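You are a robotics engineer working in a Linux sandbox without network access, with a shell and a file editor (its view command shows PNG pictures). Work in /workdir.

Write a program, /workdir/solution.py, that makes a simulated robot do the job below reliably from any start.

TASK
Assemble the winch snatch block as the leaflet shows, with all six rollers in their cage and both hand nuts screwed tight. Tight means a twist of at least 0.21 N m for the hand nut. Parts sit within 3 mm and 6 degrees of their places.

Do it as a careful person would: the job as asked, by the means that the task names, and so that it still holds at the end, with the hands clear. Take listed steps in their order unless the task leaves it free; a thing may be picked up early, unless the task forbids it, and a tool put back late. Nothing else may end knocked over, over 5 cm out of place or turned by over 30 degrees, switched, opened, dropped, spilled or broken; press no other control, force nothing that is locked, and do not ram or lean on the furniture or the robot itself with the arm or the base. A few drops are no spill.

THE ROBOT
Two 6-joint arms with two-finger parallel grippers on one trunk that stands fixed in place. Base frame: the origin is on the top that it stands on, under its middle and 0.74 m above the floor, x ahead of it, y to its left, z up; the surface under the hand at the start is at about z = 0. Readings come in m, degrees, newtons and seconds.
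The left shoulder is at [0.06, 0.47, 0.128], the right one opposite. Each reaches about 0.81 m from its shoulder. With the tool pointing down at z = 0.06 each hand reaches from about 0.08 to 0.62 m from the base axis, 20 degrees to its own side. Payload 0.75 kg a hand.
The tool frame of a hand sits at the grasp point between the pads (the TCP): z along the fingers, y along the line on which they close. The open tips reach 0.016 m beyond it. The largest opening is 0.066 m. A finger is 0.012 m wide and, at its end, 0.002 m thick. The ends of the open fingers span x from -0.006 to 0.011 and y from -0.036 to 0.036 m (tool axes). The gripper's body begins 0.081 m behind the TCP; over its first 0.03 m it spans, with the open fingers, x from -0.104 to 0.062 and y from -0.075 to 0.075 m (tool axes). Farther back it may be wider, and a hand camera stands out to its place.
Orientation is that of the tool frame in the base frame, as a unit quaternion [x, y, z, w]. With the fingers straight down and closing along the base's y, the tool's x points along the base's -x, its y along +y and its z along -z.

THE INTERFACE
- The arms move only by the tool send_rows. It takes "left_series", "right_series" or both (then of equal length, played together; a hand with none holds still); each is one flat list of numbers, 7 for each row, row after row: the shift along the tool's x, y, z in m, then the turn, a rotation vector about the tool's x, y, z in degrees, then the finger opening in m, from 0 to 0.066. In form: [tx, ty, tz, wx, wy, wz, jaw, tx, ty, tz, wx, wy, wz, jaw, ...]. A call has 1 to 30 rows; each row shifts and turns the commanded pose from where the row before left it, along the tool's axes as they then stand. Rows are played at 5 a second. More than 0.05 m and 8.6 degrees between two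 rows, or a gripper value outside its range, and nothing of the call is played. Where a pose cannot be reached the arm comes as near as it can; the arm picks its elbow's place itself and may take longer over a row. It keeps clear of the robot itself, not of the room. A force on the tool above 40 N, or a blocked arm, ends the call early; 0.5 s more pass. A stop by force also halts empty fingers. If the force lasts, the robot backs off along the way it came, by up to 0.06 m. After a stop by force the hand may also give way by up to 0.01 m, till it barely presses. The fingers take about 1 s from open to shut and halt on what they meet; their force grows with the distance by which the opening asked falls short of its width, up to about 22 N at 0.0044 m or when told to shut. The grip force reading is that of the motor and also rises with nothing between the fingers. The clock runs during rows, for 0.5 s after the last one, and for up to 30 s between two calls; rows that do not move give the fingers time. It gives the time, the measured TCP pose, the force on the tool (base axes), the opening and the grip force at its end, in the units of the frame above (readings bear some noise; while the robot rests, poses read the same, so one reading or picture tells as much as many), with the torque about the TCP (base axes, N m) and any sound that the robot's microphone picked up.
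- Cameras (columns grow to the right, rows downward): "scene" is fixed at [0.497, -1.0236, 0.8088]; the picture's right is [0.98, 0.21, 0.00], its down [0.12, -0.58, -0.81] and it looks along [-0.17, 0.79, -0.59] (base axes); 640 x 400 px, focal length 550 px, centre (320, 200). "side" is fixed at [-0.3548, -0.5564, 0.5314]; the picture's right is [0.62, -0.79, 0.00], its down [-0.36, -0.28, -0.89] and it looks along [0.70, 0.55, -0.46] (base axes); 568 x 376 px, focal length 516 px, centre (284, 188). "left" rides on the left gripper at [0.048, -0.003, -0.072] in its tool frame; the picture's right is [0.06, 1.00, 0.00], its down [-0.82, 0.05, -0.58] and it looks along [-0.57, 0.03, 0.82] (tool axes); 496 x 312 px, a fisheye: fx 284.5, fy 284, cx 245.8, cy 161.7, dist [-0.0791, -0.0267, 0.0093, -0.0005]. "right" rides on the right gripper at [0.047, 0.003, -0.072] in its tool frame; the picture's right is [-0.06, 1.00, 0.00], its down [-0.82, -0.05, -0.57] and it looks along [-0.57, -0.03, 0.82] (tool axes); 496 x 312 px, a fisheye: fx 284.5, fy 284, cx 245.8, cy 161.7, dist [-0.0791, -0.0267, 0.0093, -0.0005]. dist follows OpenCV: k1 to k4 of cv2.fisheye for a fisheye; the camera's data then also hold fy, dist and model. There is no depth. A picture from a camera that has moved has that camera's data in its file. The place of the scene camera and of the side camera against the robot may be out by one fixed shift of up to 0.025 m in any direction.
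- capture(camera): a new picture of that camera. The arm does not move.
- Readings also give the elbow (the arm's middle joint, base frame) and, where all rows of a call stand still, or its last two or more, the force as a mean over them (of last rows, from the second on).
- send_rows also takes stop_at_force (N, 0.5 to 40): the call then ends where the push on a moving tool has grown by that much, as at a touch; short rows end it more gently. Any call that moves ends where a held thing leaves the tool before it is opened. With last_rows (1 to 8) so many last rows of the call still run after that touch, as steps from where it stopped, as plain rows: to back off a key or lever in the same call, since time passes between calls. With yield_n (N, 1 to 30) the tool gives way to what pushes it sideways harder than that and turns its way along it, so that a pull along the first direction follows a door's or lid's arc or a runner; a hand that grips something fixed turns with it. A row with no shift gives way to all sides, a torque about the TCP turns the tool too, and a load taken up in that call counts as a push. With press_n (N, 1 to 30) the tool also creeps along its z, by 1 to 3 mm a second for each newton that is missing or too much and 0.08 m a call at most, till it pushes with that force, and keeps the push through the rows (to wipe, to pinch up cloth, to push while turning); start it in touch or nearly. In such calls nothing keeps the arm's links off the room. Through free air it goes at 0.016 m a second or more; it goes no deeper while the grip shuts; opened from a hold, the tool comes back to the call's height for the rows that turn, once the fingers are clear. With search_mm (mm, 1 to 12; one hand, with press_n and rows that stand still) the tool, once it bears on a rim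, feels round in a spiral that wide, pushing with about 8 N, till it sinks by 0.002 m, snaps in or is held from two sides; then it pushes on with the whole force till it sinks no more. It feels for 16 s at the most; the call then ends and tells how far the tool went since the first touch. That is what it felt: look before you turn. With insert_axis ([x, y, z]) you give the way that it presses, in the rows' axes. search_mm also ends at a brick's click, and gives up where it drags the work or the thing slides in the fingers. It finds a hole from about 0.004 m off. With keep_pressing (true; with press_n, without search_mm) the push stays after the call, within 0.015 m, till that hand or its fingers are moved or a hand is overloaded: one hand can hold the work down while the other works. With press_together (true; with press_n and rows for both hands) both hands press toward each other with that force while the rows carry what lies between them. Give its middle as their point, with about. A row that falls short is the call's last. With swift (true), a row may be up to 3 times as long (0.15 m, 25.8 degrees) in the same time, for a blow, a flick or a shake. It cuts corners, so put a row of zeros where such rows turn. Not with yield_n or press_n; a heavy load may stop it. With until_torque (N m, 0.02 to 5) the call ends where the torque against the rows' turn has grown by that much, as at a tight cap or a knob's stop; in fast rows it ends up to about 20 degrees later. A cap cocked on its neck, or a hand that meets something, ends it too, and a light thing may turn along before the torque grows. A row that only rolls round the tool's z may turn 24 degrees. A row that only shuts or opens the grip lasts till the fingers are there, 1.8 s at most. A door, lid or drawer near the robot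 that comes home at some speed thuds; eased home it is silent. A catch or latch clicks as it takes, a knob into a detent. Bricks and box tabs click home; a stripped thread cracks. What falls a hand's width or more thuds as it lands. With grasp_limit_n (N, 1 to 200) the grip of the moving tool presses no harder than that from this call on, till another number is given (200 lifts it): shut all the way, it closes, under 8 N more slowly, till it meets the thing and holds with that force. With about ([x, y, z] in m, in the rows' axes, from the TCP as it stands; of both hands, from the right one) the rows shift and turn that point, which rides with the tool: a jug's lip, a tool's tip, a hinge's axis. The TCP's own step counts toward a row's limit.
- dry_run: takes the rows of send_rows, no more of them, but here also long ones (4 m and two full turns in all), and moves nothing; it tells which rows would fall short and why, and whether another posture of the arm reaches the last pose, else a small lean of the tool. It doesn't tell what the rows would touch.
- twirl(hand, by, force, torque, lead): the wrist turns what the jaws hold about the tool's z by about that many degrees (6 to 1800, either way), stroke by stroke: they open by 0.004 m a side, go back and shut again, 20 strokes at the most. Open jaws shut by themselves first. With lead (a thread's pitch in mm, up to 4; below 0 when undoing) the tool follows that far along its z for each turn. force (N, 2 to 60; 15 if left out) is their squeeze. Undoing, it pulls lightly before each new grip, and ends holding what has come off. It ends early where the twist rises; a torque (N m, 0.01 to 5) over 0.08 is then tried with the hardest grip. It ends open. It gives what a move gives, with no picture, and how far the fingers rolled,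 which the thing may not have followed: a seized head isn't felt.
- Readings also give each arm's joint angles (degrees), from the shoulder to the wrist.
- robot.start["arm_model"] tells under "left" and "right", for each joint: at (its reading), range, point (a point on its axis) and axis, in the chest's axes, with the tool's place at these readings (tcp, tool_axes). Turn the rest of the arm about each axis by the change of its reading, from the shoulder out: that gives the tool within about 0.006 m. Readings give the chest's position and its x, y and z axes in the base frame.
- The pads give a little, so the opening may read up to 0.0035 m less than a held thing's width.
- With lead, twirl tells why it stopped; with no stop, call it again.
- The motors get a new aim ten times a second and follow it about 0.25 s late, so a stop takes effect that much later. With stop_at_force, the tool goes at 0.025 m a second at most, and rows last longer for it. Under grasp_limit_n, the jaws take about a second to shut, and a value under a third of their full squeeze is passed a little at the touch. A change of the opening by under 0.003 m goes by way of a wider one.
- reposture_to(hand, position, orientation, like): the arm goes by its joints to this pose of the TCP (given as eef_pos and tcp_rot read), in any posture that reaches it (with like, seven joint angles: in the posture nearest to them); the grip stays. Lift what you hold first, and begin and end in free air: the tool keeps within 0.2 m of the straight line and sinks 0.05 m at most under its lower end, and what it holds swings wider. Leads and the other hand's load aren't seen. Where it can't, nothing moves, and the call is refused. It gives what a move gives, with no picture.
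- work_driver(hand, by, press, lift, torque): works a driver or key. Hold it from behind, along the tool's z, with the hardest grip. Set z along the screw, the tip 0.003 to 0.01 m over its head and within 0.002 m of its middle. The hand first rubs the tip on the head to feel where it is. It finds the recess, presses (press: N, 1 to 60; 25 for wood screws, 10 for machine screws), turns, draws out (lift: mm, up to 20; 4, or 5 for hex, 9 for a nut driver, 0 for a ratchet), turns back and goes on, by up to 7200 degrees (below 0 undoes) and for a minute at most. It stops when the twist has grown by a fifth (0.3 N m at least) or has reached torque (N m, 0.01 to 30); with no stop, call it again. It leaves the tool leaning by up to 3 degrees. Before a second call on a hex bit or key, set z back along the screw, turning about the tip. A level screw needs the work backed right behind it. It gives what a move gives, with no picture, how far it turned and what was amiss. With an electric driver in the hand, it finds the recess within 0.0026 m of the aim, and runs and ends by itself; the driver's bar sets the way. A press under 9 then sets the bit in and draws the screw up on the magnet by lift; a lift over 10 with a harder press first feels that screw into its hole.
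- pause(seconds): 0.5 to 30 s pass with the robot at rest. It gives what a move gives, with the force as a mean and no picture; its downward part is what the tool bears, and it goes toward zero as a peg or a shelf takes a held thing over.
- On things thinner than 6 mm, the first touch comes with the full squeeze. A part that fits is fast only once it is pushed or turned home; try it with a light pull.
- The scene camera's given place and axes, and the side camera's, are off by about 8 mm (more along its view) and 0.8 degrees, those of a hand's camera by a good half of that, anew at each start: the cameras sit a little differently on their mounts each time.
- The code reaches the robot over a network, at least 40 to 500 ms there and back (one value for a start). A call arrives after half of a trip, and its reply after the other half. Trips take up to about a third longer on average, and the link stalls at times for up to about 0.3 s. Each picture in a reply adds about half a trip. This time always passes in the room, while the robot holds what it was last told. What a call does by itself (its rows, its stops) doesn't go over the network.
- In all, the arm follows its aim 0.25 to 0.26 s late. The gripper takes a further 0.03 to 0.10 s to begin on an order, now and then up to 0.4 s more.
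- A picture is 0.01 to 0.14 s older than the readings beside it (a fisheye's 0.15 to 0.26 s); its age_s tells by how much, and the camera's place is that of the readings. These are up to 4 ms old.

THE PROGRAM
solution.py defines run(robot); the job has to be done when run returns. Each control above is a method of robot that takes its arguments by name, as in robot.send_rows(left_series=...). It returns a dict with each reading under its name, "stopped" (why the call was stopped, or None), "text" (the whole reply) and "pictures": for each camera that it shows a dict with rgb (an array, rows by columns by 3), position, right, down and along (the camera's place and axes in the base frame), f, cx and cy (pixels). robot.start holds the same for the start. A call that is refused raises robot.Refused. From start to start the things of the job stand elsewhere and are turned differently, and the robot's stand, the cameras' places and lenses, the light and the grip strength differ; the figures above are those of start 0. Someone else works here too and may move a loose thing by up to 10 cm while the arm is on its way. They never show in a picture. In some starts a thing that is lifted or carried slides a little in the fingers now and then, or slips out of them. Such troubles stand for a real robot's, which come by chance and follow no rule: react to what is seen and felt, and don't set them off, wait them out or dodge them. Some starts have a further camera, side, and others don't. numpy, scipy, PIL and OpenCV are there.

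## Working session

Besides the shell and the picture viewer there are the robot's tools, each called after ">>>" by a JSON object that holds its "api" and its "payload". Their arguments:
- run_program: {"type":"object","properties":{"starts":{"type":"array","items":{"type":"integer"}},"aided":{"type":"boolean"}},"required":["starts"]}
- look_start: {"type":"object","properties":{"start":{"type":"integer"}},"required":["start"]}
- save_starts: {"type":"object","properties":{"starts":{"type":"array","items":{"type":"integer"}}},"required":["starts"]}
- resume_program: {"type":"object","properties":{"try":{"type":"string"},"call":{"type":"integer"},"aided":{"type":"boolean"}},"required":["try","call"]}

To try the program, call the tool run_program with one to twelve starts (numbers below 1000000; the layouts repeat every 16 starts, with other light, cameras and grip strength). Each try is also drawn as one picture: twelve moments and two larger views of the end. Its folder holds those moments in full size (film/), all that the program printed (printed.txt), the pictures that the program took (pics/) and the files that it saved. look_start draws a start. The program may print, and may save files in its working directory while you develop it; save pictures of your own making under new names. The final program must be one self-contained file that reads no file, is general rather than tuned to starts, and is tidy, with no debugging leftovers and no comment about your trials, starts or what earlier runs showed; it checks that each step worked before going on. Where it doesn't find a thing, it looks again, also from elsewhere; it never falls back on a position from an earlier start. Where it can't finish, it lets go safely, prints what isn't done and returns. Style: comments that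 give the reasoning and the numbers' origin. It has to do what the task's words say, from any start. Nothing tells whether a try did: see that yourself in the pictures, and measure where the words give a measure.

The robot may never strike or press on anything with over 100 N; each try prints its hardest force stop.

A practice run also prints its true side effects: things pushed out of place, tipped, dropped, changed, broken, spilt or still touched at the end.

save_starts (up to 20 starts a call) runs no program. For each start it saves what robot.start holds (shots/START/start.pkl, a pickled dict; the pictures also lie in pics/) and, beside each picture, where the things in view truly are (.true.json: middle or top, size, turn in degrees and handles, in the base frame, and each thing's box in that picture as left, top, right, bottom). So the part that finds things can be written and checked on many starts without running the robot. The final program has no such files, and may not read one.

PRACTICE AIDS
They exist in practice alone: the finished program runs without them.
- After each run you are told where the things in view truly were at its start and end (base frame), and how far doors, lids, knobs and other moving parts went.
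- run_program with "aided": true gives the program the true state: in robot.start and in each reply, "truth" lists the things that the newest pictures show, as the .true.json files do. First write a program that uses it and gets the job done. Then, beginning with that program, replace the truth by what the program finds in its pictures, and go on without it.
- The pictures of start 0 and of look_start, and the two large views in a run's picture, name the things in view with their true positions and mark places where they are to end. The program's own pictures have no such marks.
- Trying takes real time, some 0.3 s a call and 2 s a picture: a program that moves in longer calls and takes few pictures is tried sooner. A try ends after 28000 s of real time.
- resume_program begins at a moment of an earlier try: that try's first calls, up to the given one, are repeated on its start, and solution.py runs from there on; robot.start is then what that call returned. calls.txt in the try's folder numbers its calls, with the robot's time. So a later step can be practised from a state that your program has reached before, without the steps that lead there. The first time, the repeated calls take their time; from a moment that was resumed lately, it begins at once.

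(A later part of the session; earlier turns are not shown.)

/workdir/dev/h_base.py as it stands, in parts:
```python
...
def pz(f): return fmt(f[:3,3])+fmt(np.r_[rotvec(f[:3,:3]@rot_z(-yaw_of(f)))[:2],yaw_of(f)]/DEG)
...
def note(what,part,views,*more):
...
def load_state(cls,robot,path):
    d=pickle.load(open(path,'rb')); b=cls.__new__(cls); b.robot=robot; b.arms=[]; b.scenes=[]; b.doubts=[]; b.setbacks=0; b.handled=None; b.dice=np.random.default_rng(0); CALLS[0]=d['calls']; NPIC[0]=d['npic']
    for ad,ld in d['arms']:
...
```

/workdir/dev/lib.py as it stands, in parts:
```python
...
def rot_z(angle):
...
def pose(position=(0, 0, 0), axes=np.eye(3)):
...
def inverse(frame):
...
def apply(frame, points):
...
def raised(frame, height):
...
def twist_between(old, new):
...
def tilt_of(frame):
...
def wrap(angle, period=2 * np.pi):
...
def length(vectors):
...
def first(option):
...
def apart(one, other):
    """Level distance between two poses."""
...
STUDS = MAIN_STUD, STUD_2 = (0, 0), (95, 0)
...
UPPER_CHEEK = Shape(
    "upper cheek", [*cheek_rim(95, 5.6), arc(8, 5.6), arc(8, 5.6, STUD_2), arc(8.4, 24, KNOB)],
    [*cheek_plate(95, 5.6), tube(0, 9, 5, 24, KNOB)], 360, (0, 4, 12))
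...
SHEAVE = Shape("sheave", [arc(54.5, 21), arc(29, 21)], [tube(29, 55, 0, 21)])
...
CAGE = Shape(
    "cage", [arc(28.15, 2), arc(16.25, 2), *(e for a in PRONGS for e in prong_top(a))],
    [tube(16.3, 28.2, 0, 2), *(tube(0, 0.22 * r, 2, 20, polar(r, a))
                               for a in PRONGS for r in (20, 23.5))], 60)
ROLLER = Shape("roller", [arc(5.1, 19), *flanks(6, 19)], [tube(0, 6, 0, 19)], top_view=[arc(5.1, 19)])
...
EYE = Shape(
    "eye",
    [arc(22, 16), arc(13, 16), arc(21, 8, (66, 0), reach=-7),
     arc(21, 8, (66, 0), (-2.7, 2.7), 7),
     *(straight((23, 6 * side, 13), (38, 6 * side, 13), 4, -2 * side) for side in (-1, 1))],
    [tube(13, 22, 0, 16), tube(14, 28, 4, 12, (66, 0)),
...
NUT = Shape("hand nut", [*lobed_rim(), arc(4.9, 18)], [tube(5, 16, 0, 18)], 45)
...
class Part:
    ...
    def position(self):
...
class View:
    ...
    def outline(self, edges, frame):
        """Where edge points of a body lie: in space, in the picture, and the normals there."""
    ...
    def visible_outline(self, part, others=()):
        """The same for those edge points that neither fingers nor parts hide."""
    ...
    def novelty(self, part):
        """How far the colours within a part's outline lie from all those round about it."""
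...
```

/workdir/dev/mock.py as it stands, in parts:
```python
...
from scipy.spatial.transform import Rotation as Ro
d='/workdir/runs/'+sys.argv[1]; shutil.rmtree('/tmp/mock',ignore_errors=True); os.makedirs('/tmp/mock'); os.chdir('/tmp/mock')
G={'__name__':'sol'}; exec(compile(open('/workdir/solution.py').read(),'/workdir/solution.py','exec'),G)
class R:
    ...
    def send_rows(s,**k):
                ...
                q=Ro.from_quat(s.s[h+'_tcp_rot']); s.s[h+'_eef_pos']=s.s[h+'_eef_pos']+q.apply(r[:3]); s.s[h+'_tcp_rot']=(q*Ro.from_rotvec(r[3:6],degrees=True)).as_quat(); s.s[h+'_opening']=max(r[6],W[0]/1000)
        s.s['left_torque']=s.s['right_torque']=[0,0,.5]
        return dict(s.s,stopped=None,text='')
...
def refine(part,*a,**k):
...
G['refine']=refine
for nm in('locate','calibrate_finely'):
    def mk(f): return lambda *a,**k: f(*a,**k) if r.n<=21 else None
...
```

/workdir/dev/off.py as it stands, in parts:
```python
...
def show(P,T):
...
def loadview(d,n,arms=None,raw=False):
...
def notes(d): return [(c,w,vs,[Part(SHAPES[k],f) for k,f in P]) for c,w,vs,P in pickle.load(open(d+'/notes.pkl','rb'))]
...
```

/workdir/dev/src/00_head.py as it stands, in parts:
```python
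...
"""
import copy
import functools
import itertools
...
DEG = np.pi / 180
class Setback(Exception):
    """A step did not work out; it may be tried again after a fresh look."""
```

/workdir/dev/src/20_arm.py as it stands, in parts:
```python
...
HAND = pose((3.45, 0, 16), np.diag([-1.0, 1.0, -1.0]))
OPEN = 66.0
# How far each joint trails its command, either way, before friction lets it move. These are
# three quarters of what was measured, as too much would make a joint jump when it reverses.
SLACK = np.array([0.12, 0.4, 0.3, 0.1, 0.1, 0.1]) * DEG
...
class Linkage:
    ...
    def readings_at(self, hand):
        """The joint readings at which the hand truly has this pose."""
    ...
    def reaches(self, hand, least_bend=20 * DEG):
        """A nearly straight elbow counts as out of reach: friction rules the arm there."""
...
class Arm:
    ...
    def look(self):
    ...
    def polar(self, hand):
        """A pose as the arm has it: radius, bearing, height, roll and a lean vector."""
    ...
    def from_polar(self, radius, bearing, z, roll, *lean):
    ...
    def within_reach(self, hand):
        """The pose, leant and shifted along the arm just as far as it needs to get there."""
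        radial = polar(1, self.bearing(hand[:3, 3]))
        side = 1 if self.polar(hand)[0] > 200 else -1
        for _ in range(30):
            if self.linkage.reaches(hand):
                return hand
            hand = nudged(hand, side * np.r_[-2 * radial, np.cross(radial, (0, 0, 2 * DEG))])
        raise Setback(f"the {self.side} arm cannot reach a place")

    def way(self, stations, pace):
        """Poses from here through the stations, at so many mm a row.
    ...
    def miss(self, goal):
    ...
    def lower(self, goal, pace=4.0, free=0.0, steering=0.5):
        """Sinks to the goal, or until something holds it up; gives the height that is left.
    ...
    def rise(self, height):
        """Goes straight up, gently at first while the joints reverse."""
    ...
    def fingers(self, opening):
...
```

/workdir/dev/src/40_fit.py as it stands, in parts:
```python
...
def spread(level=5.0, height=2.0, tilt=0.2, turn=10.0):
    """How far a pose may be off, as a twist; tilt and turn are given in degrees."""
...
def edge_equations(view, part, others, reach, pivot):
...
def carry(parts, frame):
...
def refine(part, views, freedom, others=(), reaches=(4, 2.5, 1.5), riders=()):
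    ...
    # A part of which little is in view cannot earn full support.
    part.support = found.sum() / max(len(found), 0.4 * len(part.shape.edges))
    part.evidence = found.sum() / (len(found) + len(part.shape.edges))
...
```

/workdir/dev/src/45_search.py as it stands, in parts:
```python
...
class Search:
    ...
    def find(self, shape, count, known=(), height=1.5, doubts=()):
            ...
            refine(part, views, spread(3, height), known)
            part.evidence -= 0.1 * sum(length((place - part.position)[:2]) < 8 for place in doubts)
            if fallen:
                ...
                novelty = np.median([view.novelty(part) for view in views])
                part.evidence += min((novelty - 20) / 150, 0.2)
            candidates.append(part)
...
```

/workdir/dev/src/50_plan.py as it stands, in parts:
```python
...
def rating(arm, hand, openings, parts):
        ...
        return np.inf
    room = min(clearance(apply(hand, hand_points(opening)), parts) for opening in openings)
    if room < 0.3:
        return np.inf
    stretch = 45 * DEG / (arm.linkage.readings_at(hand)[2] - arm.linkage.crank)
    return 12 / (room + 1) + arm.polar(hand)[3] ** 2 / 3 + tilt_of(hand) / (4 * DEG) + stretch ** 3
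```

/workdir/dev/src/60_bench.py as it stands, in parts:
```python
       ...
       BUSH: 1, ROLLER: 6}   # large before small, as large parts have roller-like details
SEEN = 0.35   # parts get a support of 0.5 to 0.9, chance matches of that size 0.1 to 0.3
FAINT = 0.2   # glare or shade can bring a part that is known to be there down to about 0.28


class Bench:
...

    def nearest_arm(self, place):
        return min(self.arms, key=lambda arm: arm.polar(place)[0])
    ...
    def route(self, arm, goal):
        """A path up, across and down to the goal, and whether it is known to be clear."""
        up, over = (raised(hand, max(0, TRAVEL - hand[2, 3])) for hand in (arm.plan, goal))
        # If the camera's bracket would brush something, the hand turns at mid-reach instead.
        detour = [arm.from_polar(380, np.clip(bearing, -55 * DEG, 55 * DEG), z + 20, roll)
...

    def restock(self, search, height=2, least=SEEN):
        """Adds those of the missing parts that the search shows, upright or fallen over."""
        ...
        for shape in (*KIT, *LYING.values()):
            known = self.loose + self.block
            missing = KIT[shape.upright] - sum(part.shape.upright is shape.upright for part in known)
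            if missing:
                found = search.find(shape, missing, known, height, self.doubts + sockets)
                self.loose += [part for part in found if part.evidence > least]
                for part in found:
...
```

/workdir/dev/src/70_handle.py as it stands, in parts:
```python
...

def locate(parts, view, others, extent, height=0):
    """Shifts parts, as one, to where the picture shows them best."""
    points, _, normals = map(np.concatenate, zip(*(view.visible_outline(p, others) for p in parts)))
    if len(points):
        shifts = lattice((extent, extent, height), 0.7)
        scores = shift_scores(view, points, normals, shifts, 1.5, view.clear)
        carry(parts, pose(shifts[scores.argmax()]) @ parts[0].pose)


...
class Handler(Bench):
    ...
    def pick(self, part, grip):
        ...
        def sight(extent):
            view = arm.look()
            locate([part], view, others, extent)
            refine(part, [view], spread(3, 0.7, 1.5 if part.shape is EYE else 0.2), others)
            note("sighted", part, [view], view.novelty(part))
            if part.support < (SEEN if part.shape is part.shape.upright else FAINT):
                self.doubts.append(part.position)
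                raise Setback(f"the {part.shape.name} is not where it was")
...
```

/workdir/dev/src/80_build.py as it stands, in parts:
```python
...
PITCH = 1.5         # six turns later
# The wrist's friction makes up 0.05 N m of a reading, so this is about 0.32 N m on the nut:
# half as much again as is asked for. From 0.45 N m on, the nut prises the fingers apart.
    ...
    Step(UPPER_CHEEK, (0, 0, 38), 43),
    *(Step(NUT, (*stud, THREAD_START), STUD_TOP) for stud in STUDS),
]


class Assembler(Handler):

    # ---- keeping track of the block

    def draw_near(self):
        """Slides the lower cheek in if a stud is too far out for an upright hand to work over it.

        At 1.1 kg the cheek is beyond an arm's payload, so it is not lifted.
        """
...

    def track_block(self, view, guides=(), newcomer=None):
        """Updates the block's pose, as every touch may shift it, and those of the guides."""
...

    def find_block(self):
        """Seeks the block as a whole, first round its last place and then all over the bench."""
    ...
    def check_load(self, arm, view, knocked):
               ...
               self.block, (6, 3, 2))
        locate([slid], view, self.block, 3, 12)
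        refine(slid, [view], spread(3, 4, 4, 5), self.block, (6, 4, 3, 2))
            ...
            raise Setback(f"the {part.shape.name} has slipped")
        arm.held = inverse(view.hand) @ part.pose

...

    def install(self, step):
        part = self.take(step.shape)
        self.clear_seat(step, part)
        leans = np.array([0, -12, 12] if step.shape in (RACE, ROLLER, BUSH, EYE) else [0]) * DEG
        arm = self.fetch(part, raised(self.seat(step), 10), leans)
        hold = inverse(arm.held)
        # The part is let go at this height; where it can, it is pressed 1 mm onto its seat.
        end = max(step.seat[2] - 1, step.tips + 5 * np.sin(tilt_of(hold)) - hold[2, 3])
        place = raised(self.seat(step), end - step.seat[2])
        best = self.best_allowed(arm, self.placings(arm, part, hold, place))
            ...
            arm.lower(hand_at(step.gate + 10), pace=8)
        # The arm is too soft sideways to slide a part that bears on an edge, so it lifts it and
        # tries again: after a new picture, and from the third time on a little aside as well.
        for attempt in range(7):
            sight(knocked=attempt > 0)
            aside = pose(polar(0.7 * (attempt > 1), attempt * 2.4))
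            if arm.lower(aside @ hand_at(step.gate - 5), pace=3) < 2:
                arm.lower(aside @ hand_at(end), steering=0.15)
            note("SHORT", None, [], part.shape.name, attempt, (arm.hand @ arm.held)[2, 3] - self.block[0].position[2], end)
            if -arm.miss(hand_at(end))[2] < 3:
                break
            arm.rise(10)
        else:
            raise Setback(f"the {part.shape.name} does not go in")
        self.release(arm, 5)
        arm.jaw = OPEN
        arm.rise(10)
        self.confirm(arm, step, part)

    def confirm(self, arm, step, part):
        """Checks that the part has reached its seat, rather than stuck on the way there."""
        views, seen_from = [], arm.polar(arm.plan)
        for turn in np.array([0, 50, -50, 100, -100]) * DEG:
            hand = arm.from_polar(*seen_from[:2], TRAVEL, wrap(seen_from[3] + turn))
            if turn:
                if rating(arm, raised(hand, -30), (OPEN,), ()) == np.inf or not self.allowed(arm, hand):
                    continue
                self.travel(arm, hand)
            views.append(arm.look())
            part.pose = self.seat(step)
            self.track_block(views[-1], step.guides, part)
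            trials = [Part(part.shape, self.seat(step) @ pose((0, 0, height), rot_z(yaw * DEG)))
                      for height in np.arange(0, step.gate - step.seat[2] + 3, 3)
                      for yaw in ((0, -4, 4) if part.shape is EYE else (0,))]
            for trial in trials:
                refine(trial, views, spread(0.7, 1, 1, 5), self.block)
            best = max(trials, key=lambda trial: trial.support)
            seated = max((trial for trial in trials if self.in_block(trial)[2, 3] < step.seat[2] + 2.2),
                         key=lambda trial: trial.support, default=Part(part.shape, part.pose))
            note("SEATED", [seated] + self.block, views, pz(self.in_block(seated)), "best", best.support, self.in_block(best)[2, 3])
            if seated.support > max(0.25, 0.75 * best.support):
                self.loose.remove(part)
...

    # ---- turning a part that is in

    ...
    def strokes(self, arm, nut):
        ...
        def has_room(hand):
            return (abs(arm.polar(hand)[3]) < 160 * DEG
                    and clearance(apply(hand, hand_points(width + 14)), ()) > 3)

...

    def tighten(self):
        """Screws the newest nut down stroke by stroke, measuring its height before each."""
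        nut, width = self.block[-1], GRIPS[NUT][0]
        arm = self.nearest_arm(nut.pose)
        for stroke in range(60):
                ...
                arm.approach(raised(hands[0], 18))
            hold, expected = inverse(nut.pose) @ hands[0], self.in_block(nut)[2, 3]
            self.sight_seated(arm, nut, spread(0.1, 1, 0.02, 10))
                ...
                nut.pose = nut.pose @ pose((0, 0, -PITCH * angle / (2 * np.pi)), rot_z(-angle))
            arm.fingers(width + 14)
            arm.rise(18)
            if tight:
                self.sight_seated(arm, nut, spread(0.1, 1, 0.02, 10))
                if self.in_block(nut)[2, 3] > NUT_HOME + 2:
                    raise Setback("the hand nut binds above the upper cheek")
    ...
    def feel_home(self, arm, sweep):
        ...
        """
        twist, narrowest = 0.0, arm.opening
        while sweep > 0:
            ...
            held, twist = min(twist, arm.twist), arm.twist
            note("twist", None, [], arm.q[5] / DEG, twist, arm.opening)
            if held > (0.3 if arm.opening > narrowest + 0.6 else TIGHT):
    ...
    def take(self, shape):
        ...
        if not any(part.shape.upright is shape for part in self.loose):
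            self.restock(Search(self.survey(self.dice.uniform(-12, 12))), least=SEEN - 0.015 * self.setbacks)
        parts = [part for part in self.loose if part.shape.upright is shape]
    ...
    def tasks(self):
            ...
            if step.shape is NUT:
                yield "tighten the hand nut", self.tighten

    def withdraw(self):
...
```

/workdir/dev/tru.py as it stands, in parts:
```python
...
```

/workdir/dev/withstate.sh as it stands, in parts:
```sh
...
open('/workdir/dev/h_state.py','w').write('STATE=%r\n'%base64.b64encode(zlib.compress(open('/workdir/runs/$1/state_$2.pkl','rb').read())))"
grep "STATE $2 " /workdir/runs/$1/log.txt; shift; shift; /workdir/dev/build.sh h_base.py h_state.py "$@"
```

```bash
cd /workdir; cat > /tmp/e.py <<'E'
from sub import sub
import re
sub('src/20_arm.py',
("""        radial = polar(1, self.bearing(hand[:3, 3]))
        side = 1 if self.polar(hand)[0] > 200 else -1
        for _ in range(30):
            if self.linkage.reaches(hand):
                return hand
""","""        radial = polar(1, self.bearing(hand[:3, 3]))
        side = 1 if self.polar(hand)[0] > 200 else -1
        for _ in range(30):
            roll = self.polar(hand)[3]
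            wrist = wrap(self.linkage.readings_at(hand)[5] + roll) - roll
            hand = hand @ pose(axes=rot_z(wrist - np.clip(wrist, -FULL_ROLL, FULL_ROLL)))
            if self.linkage.reaches(hand):
                return hand
"""),
("The pose, leant and shifted along the arm just as far as it needs to get there.","The pose, rolled, leant and shifted along the arm just as far as it needs to be."),
("OPEN = 66.0\n","OPEN = 66.0\nFULL_ROLL = 166 * DEG   # either way; the wrist's stops are at 175 degrees\n"))
sub('src/50_plan.py',("""    room = min(clearance(apply(hand, hand_points(opening)), parts) for opening in openings)
    if room < 0.3:
        return np.inf
    stretch = 45 * DEG / (arm.linkage.readings_at(hand)[2] - arm.linkage.crank)
    return 12 / (room + 1) + arm.polar(hand)[3] ** 2 / 3""","""    room = min(clearance(apply(hand, hand_points(opening)), parts) for opening in openings)
    q = arm.linkage.readings_at(hand)
    if room < 0.3 or abs(q[5]) > FULL_ROLL - (0 if arm.load else 5 * DEG):
        return np.inf
    stretch = 45 * DEG / (q[2] - arm.linkage.crank)
    return 12 / (room + 1) + q[5] ** 2 / 3"""))
sub('src/40_fit.py',("max(len(found), 0.4 * len(part.shape.edges))","max(len(found), min(0.4 * len(part.shape.edges), 50))"))
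sub('src/45_search.py',("part.evidence -= 0.1 * sum(","part.evidence -= 0.07 * sum("),
("part.evidence += min((novelty - 20) / 150, 0.2)","part.evidence += min((novelty - 28) / 150, 0.15)"))
sub('src/60_bench.py',("def restock(self, search, height=2, least=SEEN):","def restock(self, search, height=2):"),
("part.evidence > least]","part.evidence > SEEN - 0.012 * self.setbacks]"),
("""SEEN = 0.35   # parts get a support of 0.5 to 0.9, chance matches of that size 0.1 to 0.3
FAINT = 0.2   # glare or shade can bring a part that is known to be there down to about 0.28
""","""SEEN = 0.29   # parts get a support of 0.35 to 0.9, chance matches of their size 0.1 to 0.25
FAINT = 0.2   # will do for a part that is known to be there, in glare or shade
"""))
sub('src/70_handle.py',
('''def locate(parts, view, others, extent, height=0):
    """Shifts parts, as one, to where the picture shows them best."""
    points, _, normals = map(np.concatenate, zip(*(view.visible_outline(p, others) for p in parts)))
    if len(points):
        shifts = lattice((extent, extent, height), 0.7)
        scores = shift_scores(view, points, normals, shifts, 1.5, view.clear)
        carry(parts, pose(shifts[scores.argmax()]) @ parts[0].pose)
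''','''def locate(parts, view, others, extents, freedom):
    """Fits parts, as one, to a picture, from the three best shifts within the extents."""
    points, _, normals = map(np.concatenate, zip(*(view.visible_outline(p, others) for p in parts)))
    part, start, shifts = parts[0], parts[0].pose, lattice(extents, 0.7)
    fits = [(0.0, start)]
    if len(points):
        scores = shift_scores(view, points, normals, shifts, 1.5, view.clear)
        for _ in range(3):
            shift = shifts[scores.argmax()]
            scores[length(shifts - shift) < 1.8] = -np.inf
            carry(parts, pose(shift) @ start)
            fits.append((refine(part, [view], freedom, others, riders=parts[1:]), part.pose))
    part.support, frame = max(fits, key=first)
    carry(parts, frame)
    return part.support
'''),
("""            locate([part], view, others, extent)
            refine(part, [view], spread(3, 0.7, 1.5 if part.shape is EYE else 0.2), others)
            note("sighted", part, [view], view.novelty(part))
            if part.support < (SEEN if part.shape is part.shape.upright else FAINT):
""","""            locate([part], view, others, (extent, extent, 0),
                   spread(3, 0.7, 1.5 if part.shape is EYE else 0.2))
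            note("sighted", part, [view], view.novelty(part))
            if part.support < (SEEN if part.shape is part.shape.upright else FAINT):
"""))
s=open('/workdir/dev/src/80_build.py').read()
def cut(a,b,new):
    global s
    i=s.index(a); j=s.index(b,i); s=s[:i]+new+s[j:]
cut("    def track_block(","    def find_block",'''    def fit_seated(self, part, step, view, others):
        """Fits a seated part to a picture, no farther off its seat than its fit allows."""
        freedom = spread(0.7, 1, 1, 5) if step.shape is EYE else spread(0.3, 0.01, 0.01, 5)
        refine(part, [view], freedom, others, (3, 1.5))
        local = self.in_block(part)
        aside = local[:2, 3] - step.seat[:2]
        local[:2, 3] -= aside * max(0, 1 - PLAY.get(step.shape, 0.25) / (length(aside) + 1e-9))
        part.pose = self.block[0].pose @ local
        return part.support

    def track_block(self, view, guides=(), newcomer=None):
        """Updates the block's pose, as every touch may shift it, and those of the guides."""
        others = self.block + [newcomer] * bool(newcomer)
        support = locate(self.block, view, others, (4, 4, 0), spread(2, 0.05, 0.02, 2))
        note("block", others, [view])
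        if support < FAINT:
            raise Setback("the block is not where it was")
        for part, step in zip(self.block[1:], STEPS):
            if part.shape in guides:
                self.fit_seated(part, step, view, others)
                note("guide", None, [], part.shape.name, part.support, pz(self.in_block(part)))

''')
cut("        locate([slid], view, self.block, 3, 12)","        arm.held = inverse(view.hand) @ part.pose",'''        locate([slid], view, self.block, (3, 3, 12), spread(3, 4, 4, 5))
        note("held", part, [view], arm.opening, slid.support, twist_between(arm.held, inverse(view.hand) @ slid.pose) / (1, 1, 1, DEG, DEG, DEG))
        # Only a shift across the picture is to be believed; a slide of 5 mm makes some 7 pixels.
        here, there = (view.outline(part.shape.edges, fit.pose)[1] for fit in (part, slid))
        far = length(there - here).mean() > 6.5
        if arm.opening < 3 or part.support < max(FAINT, 0.7 * slid.support * far):
            raise Setback(f"the {part.shape.name} has slipped")
''')
cut("    def install(self, step):","        self.clear_seat(step, part)",'''    def install(self, step):
        # A part that was lost over the block may have dropped into its very seat.
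        if self.setbacks and self.missing(step.shape):
            part, heights = self.inspect(self.nearest_arm(self.seat(step)), step)
            if heights[0] > max(0.4, 0.8 * heights.max()):
                self.block.append(part)
                return
        part = self.take(step.shape)
''')
cut("        # The arm is too soft sideways","    # ---- turning a part that is in",'''        # The arm is too soft sideways to slide a part that bears on an edge, so it lifts it and
        # tries again after a new picture. Each knock may tilt the part in the fingers.
        gripped, through = arm.held, min(end + 5.5, (max(end, step.seat[2]) + step.gate) / 2)
        for attempt, aside in enumerate(RETRY_AIMS):
            sight(knocked=attempt > 0)
            if tilt_of(inverse(gripped) @ arm.held) > 9 * DEG:
                break
            if arm.lower(hand_at(step.gate - 5) @ pose((*aside, 0)), pace=3) < 2:
                arm.lower(hand_at(end) @ pose((*aside, 0)), steering=0.15)
            note("SHORT", None, [], part.shape.name, attempt, (arm.hand @ arm.held)[2, 3] - self.block[0].position[2], end)
            if arm.miss(hand_at(through))[2] > 0:
                self.release(arm, 5)
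                self.block.append(self.confirm(arm, step, part))
                self.loose.remove(part)
                return
            arm.rise(10)
        raise Setback(f"the {part.shape.name} does not go in")

    def inspect(self, arm, step):
        """Looks at a seat, from more sides while in doubt.

        Gives the part as it would sit there, and the support for its being 0, 3, 6... mm higher.
        """
        radius, bearing = arm.polar(self.seat(step) @ pose((40 * (step.shape in (EYE, UPPER_CHEEK)), 0, 0)))[:2]
        heights, rows = np.arange(0, step.gate - step.seat[2] + 4, 3), []
        part, roll, arm.jaw = Part(step.shape, self.seat(step)), arm.polar(arm.plan)[3], OPEN
        for turn in np.array([0, 50, 100, -50, -100]) * DEG:
            hand = arm.from_polar(radius, bearing, 85, roll + turn)
            if abs(roll + turn) > FULL_ROLL or not self.route(arm, hand)[1]:
                continue
            self.travel(arm, hand)
            view, part.pose = arm.look(), self.seat(step)
            self.track_block(view, step.guides, part)
            trials = [Part(step.shape, self.seat(step) @ pose(axes=rot_z(yaw * DEG)))
                      for yaw in ((0, -4, 4) if step.shape in (EYE, CAGE) else (0,))]
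            part = max(trials, key=lambda trial: self.fit_seated(trial, step, view, self.block))
            # Edges that the part would hide speak against it, if they show.
            covered, bare = (np.concatenate([edge_equations(view, other, bodies, 1.5, 0)[1]
                                             for other in self.block])
                             for bodies in (self.block + [part], self.block))
            showing = (bare.sum() - covered.sum()) / (len(bare) - len(covered) + 20)
            rows.append([part.support - max(0, showing - 0.3)]
                        + [refine(Part(step.shape, raised(part.pose, height)), [view],
                                  spread(0.05, 0.5, 0.5, 5), self.block, (3, 1.5)) for height in heights[1:]])
            supports = np.mean(rows, axis=0)
            note("SEATED", [part] + self.block, [view], pz(self.in_block(part)), showing, 100 * supports)
            if supports[0] > max(0.42, 0.8 * supports.max()):
                break
        return part, np.mean(rows or [0 * heights], axis=0)

    def confirm(self, arm, step, part):
        """Checks that a part which was let go has reached its seat; gives it as it sits there."""
        seated, heights = self.inspect(arm, step)
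        if heights.max() < FAINT:
            raise Setback(f"the {part.shape.name} is not to be seen in its seat")
        if heights[0] > max(SEEN, 0.8 * heights.max()):
            return seated
        # Pictures from above tell heights poorly, so the fingertips feel for it, and push it home.
        width, holds = GRIPS[step.shape]
        hands = [seated.pose @ raised(hold, step.shape.height - hold[2, 3]) for hold in holds]
        options = [(rating(other, raised(hand, 4), (width - 5.5,), self.others(part)), hand, other)
                   for other in self.arms for hand in hands]
        _, hand, arm = min(options, key=first)
        arm.jaw = width - 5.5
        self.travel(arm, raised(hand, 75 - step.seat[2]))
        left = arm.lower(raised(hand, -1), pace=3, free=60 - step.gate) - 1
        note("PRESSED", None, [], left)
        arm.rise(TRAVEL - arm.hand[2, 3])
        if left > 3.5:   # it is taken out again from where it has stuck
            part.pose, part.evidence, self.handled = raised(seated.pose, left), 1.0, None
            raise Setback(f"the {part.shape.name} has stuck above its seat")
        return seated

''')
cut("            return (abs(arm.polar(hand)[3]) < 160 * DEG","                    and clear","            return (abs(arm.linkage.readings_at(hand)[5]) < FULL_ROLL - 5 * DEG\n")
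cut("    def tighten(self):","        arm = self.nearest_arm(nut.pose)",'''    def tighten(self, index):
        """Screws a nut of the block down stroke by stroke, with a look at it before each."""
        nut, width = self.block[index], GRIPS[NUT][0]
''')
cut("            hold, expected = inverse(nut.pose)","            arm.fingers(width + 14)\n            arm.rise(18)",'''            hold = inverse(nut.pose) @ hands[0]
            self.sight_seated(arm, nut, spread(0.1, 1, 0.02, 10))
            self.close_on(arm, nut, nut.pose @ hold, width)
            start = arm.q[5]
            sweep = min((len(hands) - 1) * NUT.period, FULL_ROLL - start)
            quick = np.clip(FREE_RUN - self.screwed[nut], 0, sweep)
            try:
                if quick:
                    arm.roll(-quick, until_torque=0.3)
                tight = self.feel_home(arm, sweep - quick)
            except Setback:
                self.screwed[nut] = FREE_RUN   # it has met resistance early; go slowly from now on
                raise
            finally:
                angle = arm.q[5] - start
                nut.pose = nut.pose @ pose((0, 0, -PITCH * angle / (2 * np.pi)), rot_z(-angle))
                self.screwed[nut] += angle
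''')
cut("        twist, narrowest = 0.0, arm.opening","            note(\"twist\"",'''        twist, narrowest, step = 0.0, arm.opening, 2 * DEG
        while sweep > 0:
            arm.roll(-step)
            sweep, narrowest = sweep - step, min(narrowest, arm.opening)
            # A single reading is noisy by 0.03 N m, so two in a row have to agree.
            held, twist = min(twist, arm.twist), arm.twist
            step = np.clip(min((TIGHT - twist) / 0.025 * DEG, sweep), 1.5 * DEG, 10 * DEG)
''')
s=s.replace('''                yield "tighten the hand nut", self.tighten
''','''                yield "tighten the hand nut", functools.partial(self.tighten, -1)
        # The second nut draws the upper cheek down, which may ease the first.
        yield "check the first nut", functools.partial(self.tighten, -2)
''')
s=s.replace('''class Assembler(Handler):

''','''class Assembler(Handler):
    """Builds the block."""

    def __init__(self, robot):
        super().__init__(robot)
        self.screwed = collections.Counter()   # how far each nut has been turned

''')
s=s.replace('''# The wrist's friction makes''','''# A quick turn into the stop would prise the fingers off and shove the block, so the last
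# 70 degrees are left to slow steps.
FREE_RUN = (THREAD_START - NUT_HOME) / PITCH * 2 * np.pi - 70 * DEG
# The wrist's friction makes''')
s=s.replace(''' for stud in STUDS),
]
''',''' for stud in STUDS),
]
PLAY = {SHEAVE: 3, CAGE: 0.6, ROLLER: np.inf, EYE: 1.2}   # off their seats; rollers go with the cage
# Where to aim in one attempt after another, in the hand's axes. The camera looks aslant
# along x, which makes that the less certain direction.
RETRY_AIMS = [(0, 0), (0, 0), (-0.9, 0), (0.9, 0), (0, -0.9), (0, 0.9), (-1.7, 0), (1.7, 0)]
''')
s=s.replace("self.restock(Search(self.survey(self.dice.uniform(-12, 12))), least=SEEN - 0.015 * self.setbacks)","self.restock(Search(self.survey(self.dice.uniform(-12, 12))))")
s=s.replace("NUT_HOME + 2:","NUT_HOME + 3:")
open('/workdir/dev/src/80_build.py','w').write(s)
sub('src/00_head.py',("import copy\n","import collections\nimport copy\n"))
sub('src/60_bench.py',("""            known = self.loose + self.block
            missing = KIT[shape.upright] - sum(part.shape.upright is shape.upright for part in known)
            if missing:
                found = search.find(shape, missing, known, height, self.doubts + sockets)
""","""            if self.missing(shape.upright):
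                found = search.find(shape, self.missing(shape.upright), self.loose + self.block,
                                    height, self.doubts + sockets)
"""),("    def nearest_arm(","""    def missing(self, shape):
        return KIT[shape] - sum(part.shape.upright is shape for part in self.loose + self.block)

    def nearest_arm("""),
("""        up, over = (raised(hand, max(0, TRAVEL - hand[2, 3])) for hand in (arm.plan, goal))
""","""        height = TRAVEL if arm.load or apart(arm.plan, goal) > 60 else TRAVEL - 20
        up, over = (raised(hand, max(0, height - hand[2, 3])) for hand in (arm.plan, goal))
"""))
sub('h_base.py',("b.handled=None;","b.handled=None; b.screwed=collections.Counter();"))
sub('mock.py',("""for nm in('locate','calibrate_finely'):""","""def loc(parts,*a):
    parts[0].support=.7; return .7
G['locate']=loc
for nm in('calibrate_finely',):"""),("s.s['left_torque']=s.s['right_torque']=[0,0,.5]","s.s['left_torque']=s.s['right_torque']=[0,0,.5]"))
E
./py /tmp/e.py; dev/build.sh h_base.py h_asm.py; for s in 1; do (time timeout 280 python3 dev/mock.py 016_start0 $s) 2>&1 | head -3|cut -c1-200; grep -E -A12 "Traceb" /tmp/mock/log.txt;  grep -E "SETB|draw|PRESS" /tmp/mock/log.txt | head; done; grep "found lying" runs/021_start14/log.txt
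```

```text
The snatch block is assembled, and both hand nuts are tight.

real	0m41.177s
c70 found lying roller s0.32 [464.0 -59.6 1.6][0.0 0.0 97.2] 0.49
c70 found lying roller s0.34 [465.1 -59.5 0.5][0.0 0.0 98.3] 0.50
```

```bash
cd /workdir; cat > /tmp/a.py <<'E'
from var import *
R={}
class One(Exception): pass
for d in sorted(glob.glob('/workdir/runs/021_*')):
    for c,w,vs,Q in notes(d):
        if w!='SEATED' or (d.endswith('29') and c>200): continue
        v=loadview(d,vs[-1]); b=Assembler.__new__(Assembler); b.block=nominal(Q[1:]); b.travel=lambda *a:0; v.arm.look=lambda:v; v.arm.plan=pose((300,0,100),rot_z(0))
        k=len(b.block)-1
        for st,kind in zip(STEPS[k:k+2],('in','absent')):
            it=iter([True]+[False]*9); b.route=lambda *a:(0,next(it))
            try: p,h=b.inspect(v.arm,st)
            except Setback: print('lost',d,vs); break
            R.setdefault((st.shape.name+str(st.seat[2]),kind),[]).append(h[0]); b.block.append(p)
            if kind=='in': R.setdefault((st.shape.name+str(st.seat[2]),'in/hi'),[]).append(h[0]/h[1:].max()); R.setdefault(('block',''),[]).append(b.block[0].support)
for k in sorted(R): print(k,len(R[k]),np.percentile(R[k],[0,10,50,90,100]))
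E
time ./py /tmp/a.py
```

```text
('block', '') 161 [0.41 0.51 0.61 0.81 0.85]
('bush8', 'absent') 9 [0.   0.   0.06 0.1  0.12]
('bush8', 'in') 9 [0.44 0.59 0.68 0.72 0.77]
('bush8', 'in/hi') 9 [0.75 0.91 1.13 1.48 1.52]
('cage12', 'absent') 11 [0.11 0.13 0.19 0.24 0.26]
('cage12', 'in') 11 [0.61 0.67 0.7  0.75 0.79]
('cage12', 'in/hi') 11 [0.97 1.08 1.13 1.23 1.27]
('eye8', 'absent') 9 [0.03 0.04 0.07 0.09 0.1 ]
('eye8', 'in') 9 [0.32 0.41 0.69 0.78 0.79]
('eye8', 'in/hi') 9 [0.82 0.85 1.25 1.36 1.49]
('hand nut52', 'absent') 18 [-0.33 -0.31 -0.08  0.01  0.03]
('hand nut52', 'in') 18 [0.49 0.51 0.61 0.76 0.79]
('hand nut52', 'in/hi') 18 [0.95 1.26 1.54 1.82 2.69]
('inner race12', 'absent') 11 [0.07 0.12 0.15 0.19 0.22]
('inner race12', 'in') 11 [0.17 0.35 0.46 0.66 0.68]
('inner race12', 'in/hi') 11 [0.38 0.91 1.19 1.63 2.33]
('roller14.0', 'absent') 60 [0.   0.03 0.14 0.22 0.36]
('roller14.0', 'in') 58 [0.21 0.33 0.47 0.64 0.71]
('roller14.0', 'in/hi') 58 [0.69 0.88 1.39 2.09 3.15]
('sheave12', 'absent') 16 [-0.49 -0.45 -0.38 -0.34 -0.29]
('sheave12', 'in') 11 [0.48 0.5  0.63 0.69 0.73]
('sheave12', 'in/hi') 11 [0.9  1.16 1.41 1.72 1.93]
('upper cheek38', 'absent') 9 [-0.33 -0.29 -0.14  0.06  0.09]
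('upper cheek38', 'in') 9 [0.59 0.64 0.78 0.81 0.82]
('upper cheek38', 'in/hi') 9 [0.96 1.11 1.26 1.39 1.43]
('washer34', 'absent') 9 [-0.27 -0.25 -0.11  0.03  0.31]
('washer34', 'in') 9 [0.61 0.62 0.66 0.75 0.77]
('washer34', 'in/hi') 9 [1.11 1.27 1.52 2.11 2.38]
('washer8', 'in') 16 [0.52 0.6  0.73 0.83 0.87]
('washer8', 'in/hi') 16 [0.85 1.09 1.32 1.53 1.76]
real	1m6.409s
user	1m5.383s
sys	0m0.724s
```

```bash
cd /workdir; sed -i "s#'/tmp/mock'#'/tmp/mock'+os.environ.get('M','')#g" dev/mock.py; cp solution.py /tmp/sol022.py; seq 0 15 | xargs -P2 -I{} sh -c 'M={} timeout 200 python3 dev/mock.py 016_start0 {} 2>&1 | head -1 | cut -c1-70 | sed "s/^/{}: /"; grep -E "SETB" /tmp/mock{}/log.txt | head -2; ' ; for i in $(seq 0 15); do echo -n "$i:$(grep -c setdown /tmp/mock$i/log.txt) "; done
```

```text
0: The snatch block is assembled, and both hand nuts are tight.
1: The snatch block is assembled, and both hand nuts are tight.
2: The snatch block is assembled, and both hand nuts are tight.
3: The snatch block is assembled, and both hand nuts are tight.
4: The snatch block is assembled, and both hand nuts are tight.
5: The snatch block is assembled, and both hand nuts are tight.
6: The snatch block is assembled, and both hand nuts are tight.
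7: The snatch block is assembled, and both hand nuts are tight.
8: The snatch block is assembled, and both hand nuts are tight.
9: The snatch block is assembled, and both hand nuts are tight.
10: The snatch block is assembled, and both hand nuts are tight.
11: The snatch block is assembled, and both hand nuts are tight.
12: The snatch block is assembled, and both hand nuts are tight.
13: The snatch block is assembled, and both hand nuts are tight.
14: The snatch block is assembled, and both hand nuts are tight.
15: The snatch block is assembled, and both hand nuts are tight.
0:4 1:7 2:8 3:7 4:10 5:11 6:0 7:5 8:6 9:3 10:6 11:10 12:9 13:8 14:9 15:10 
```

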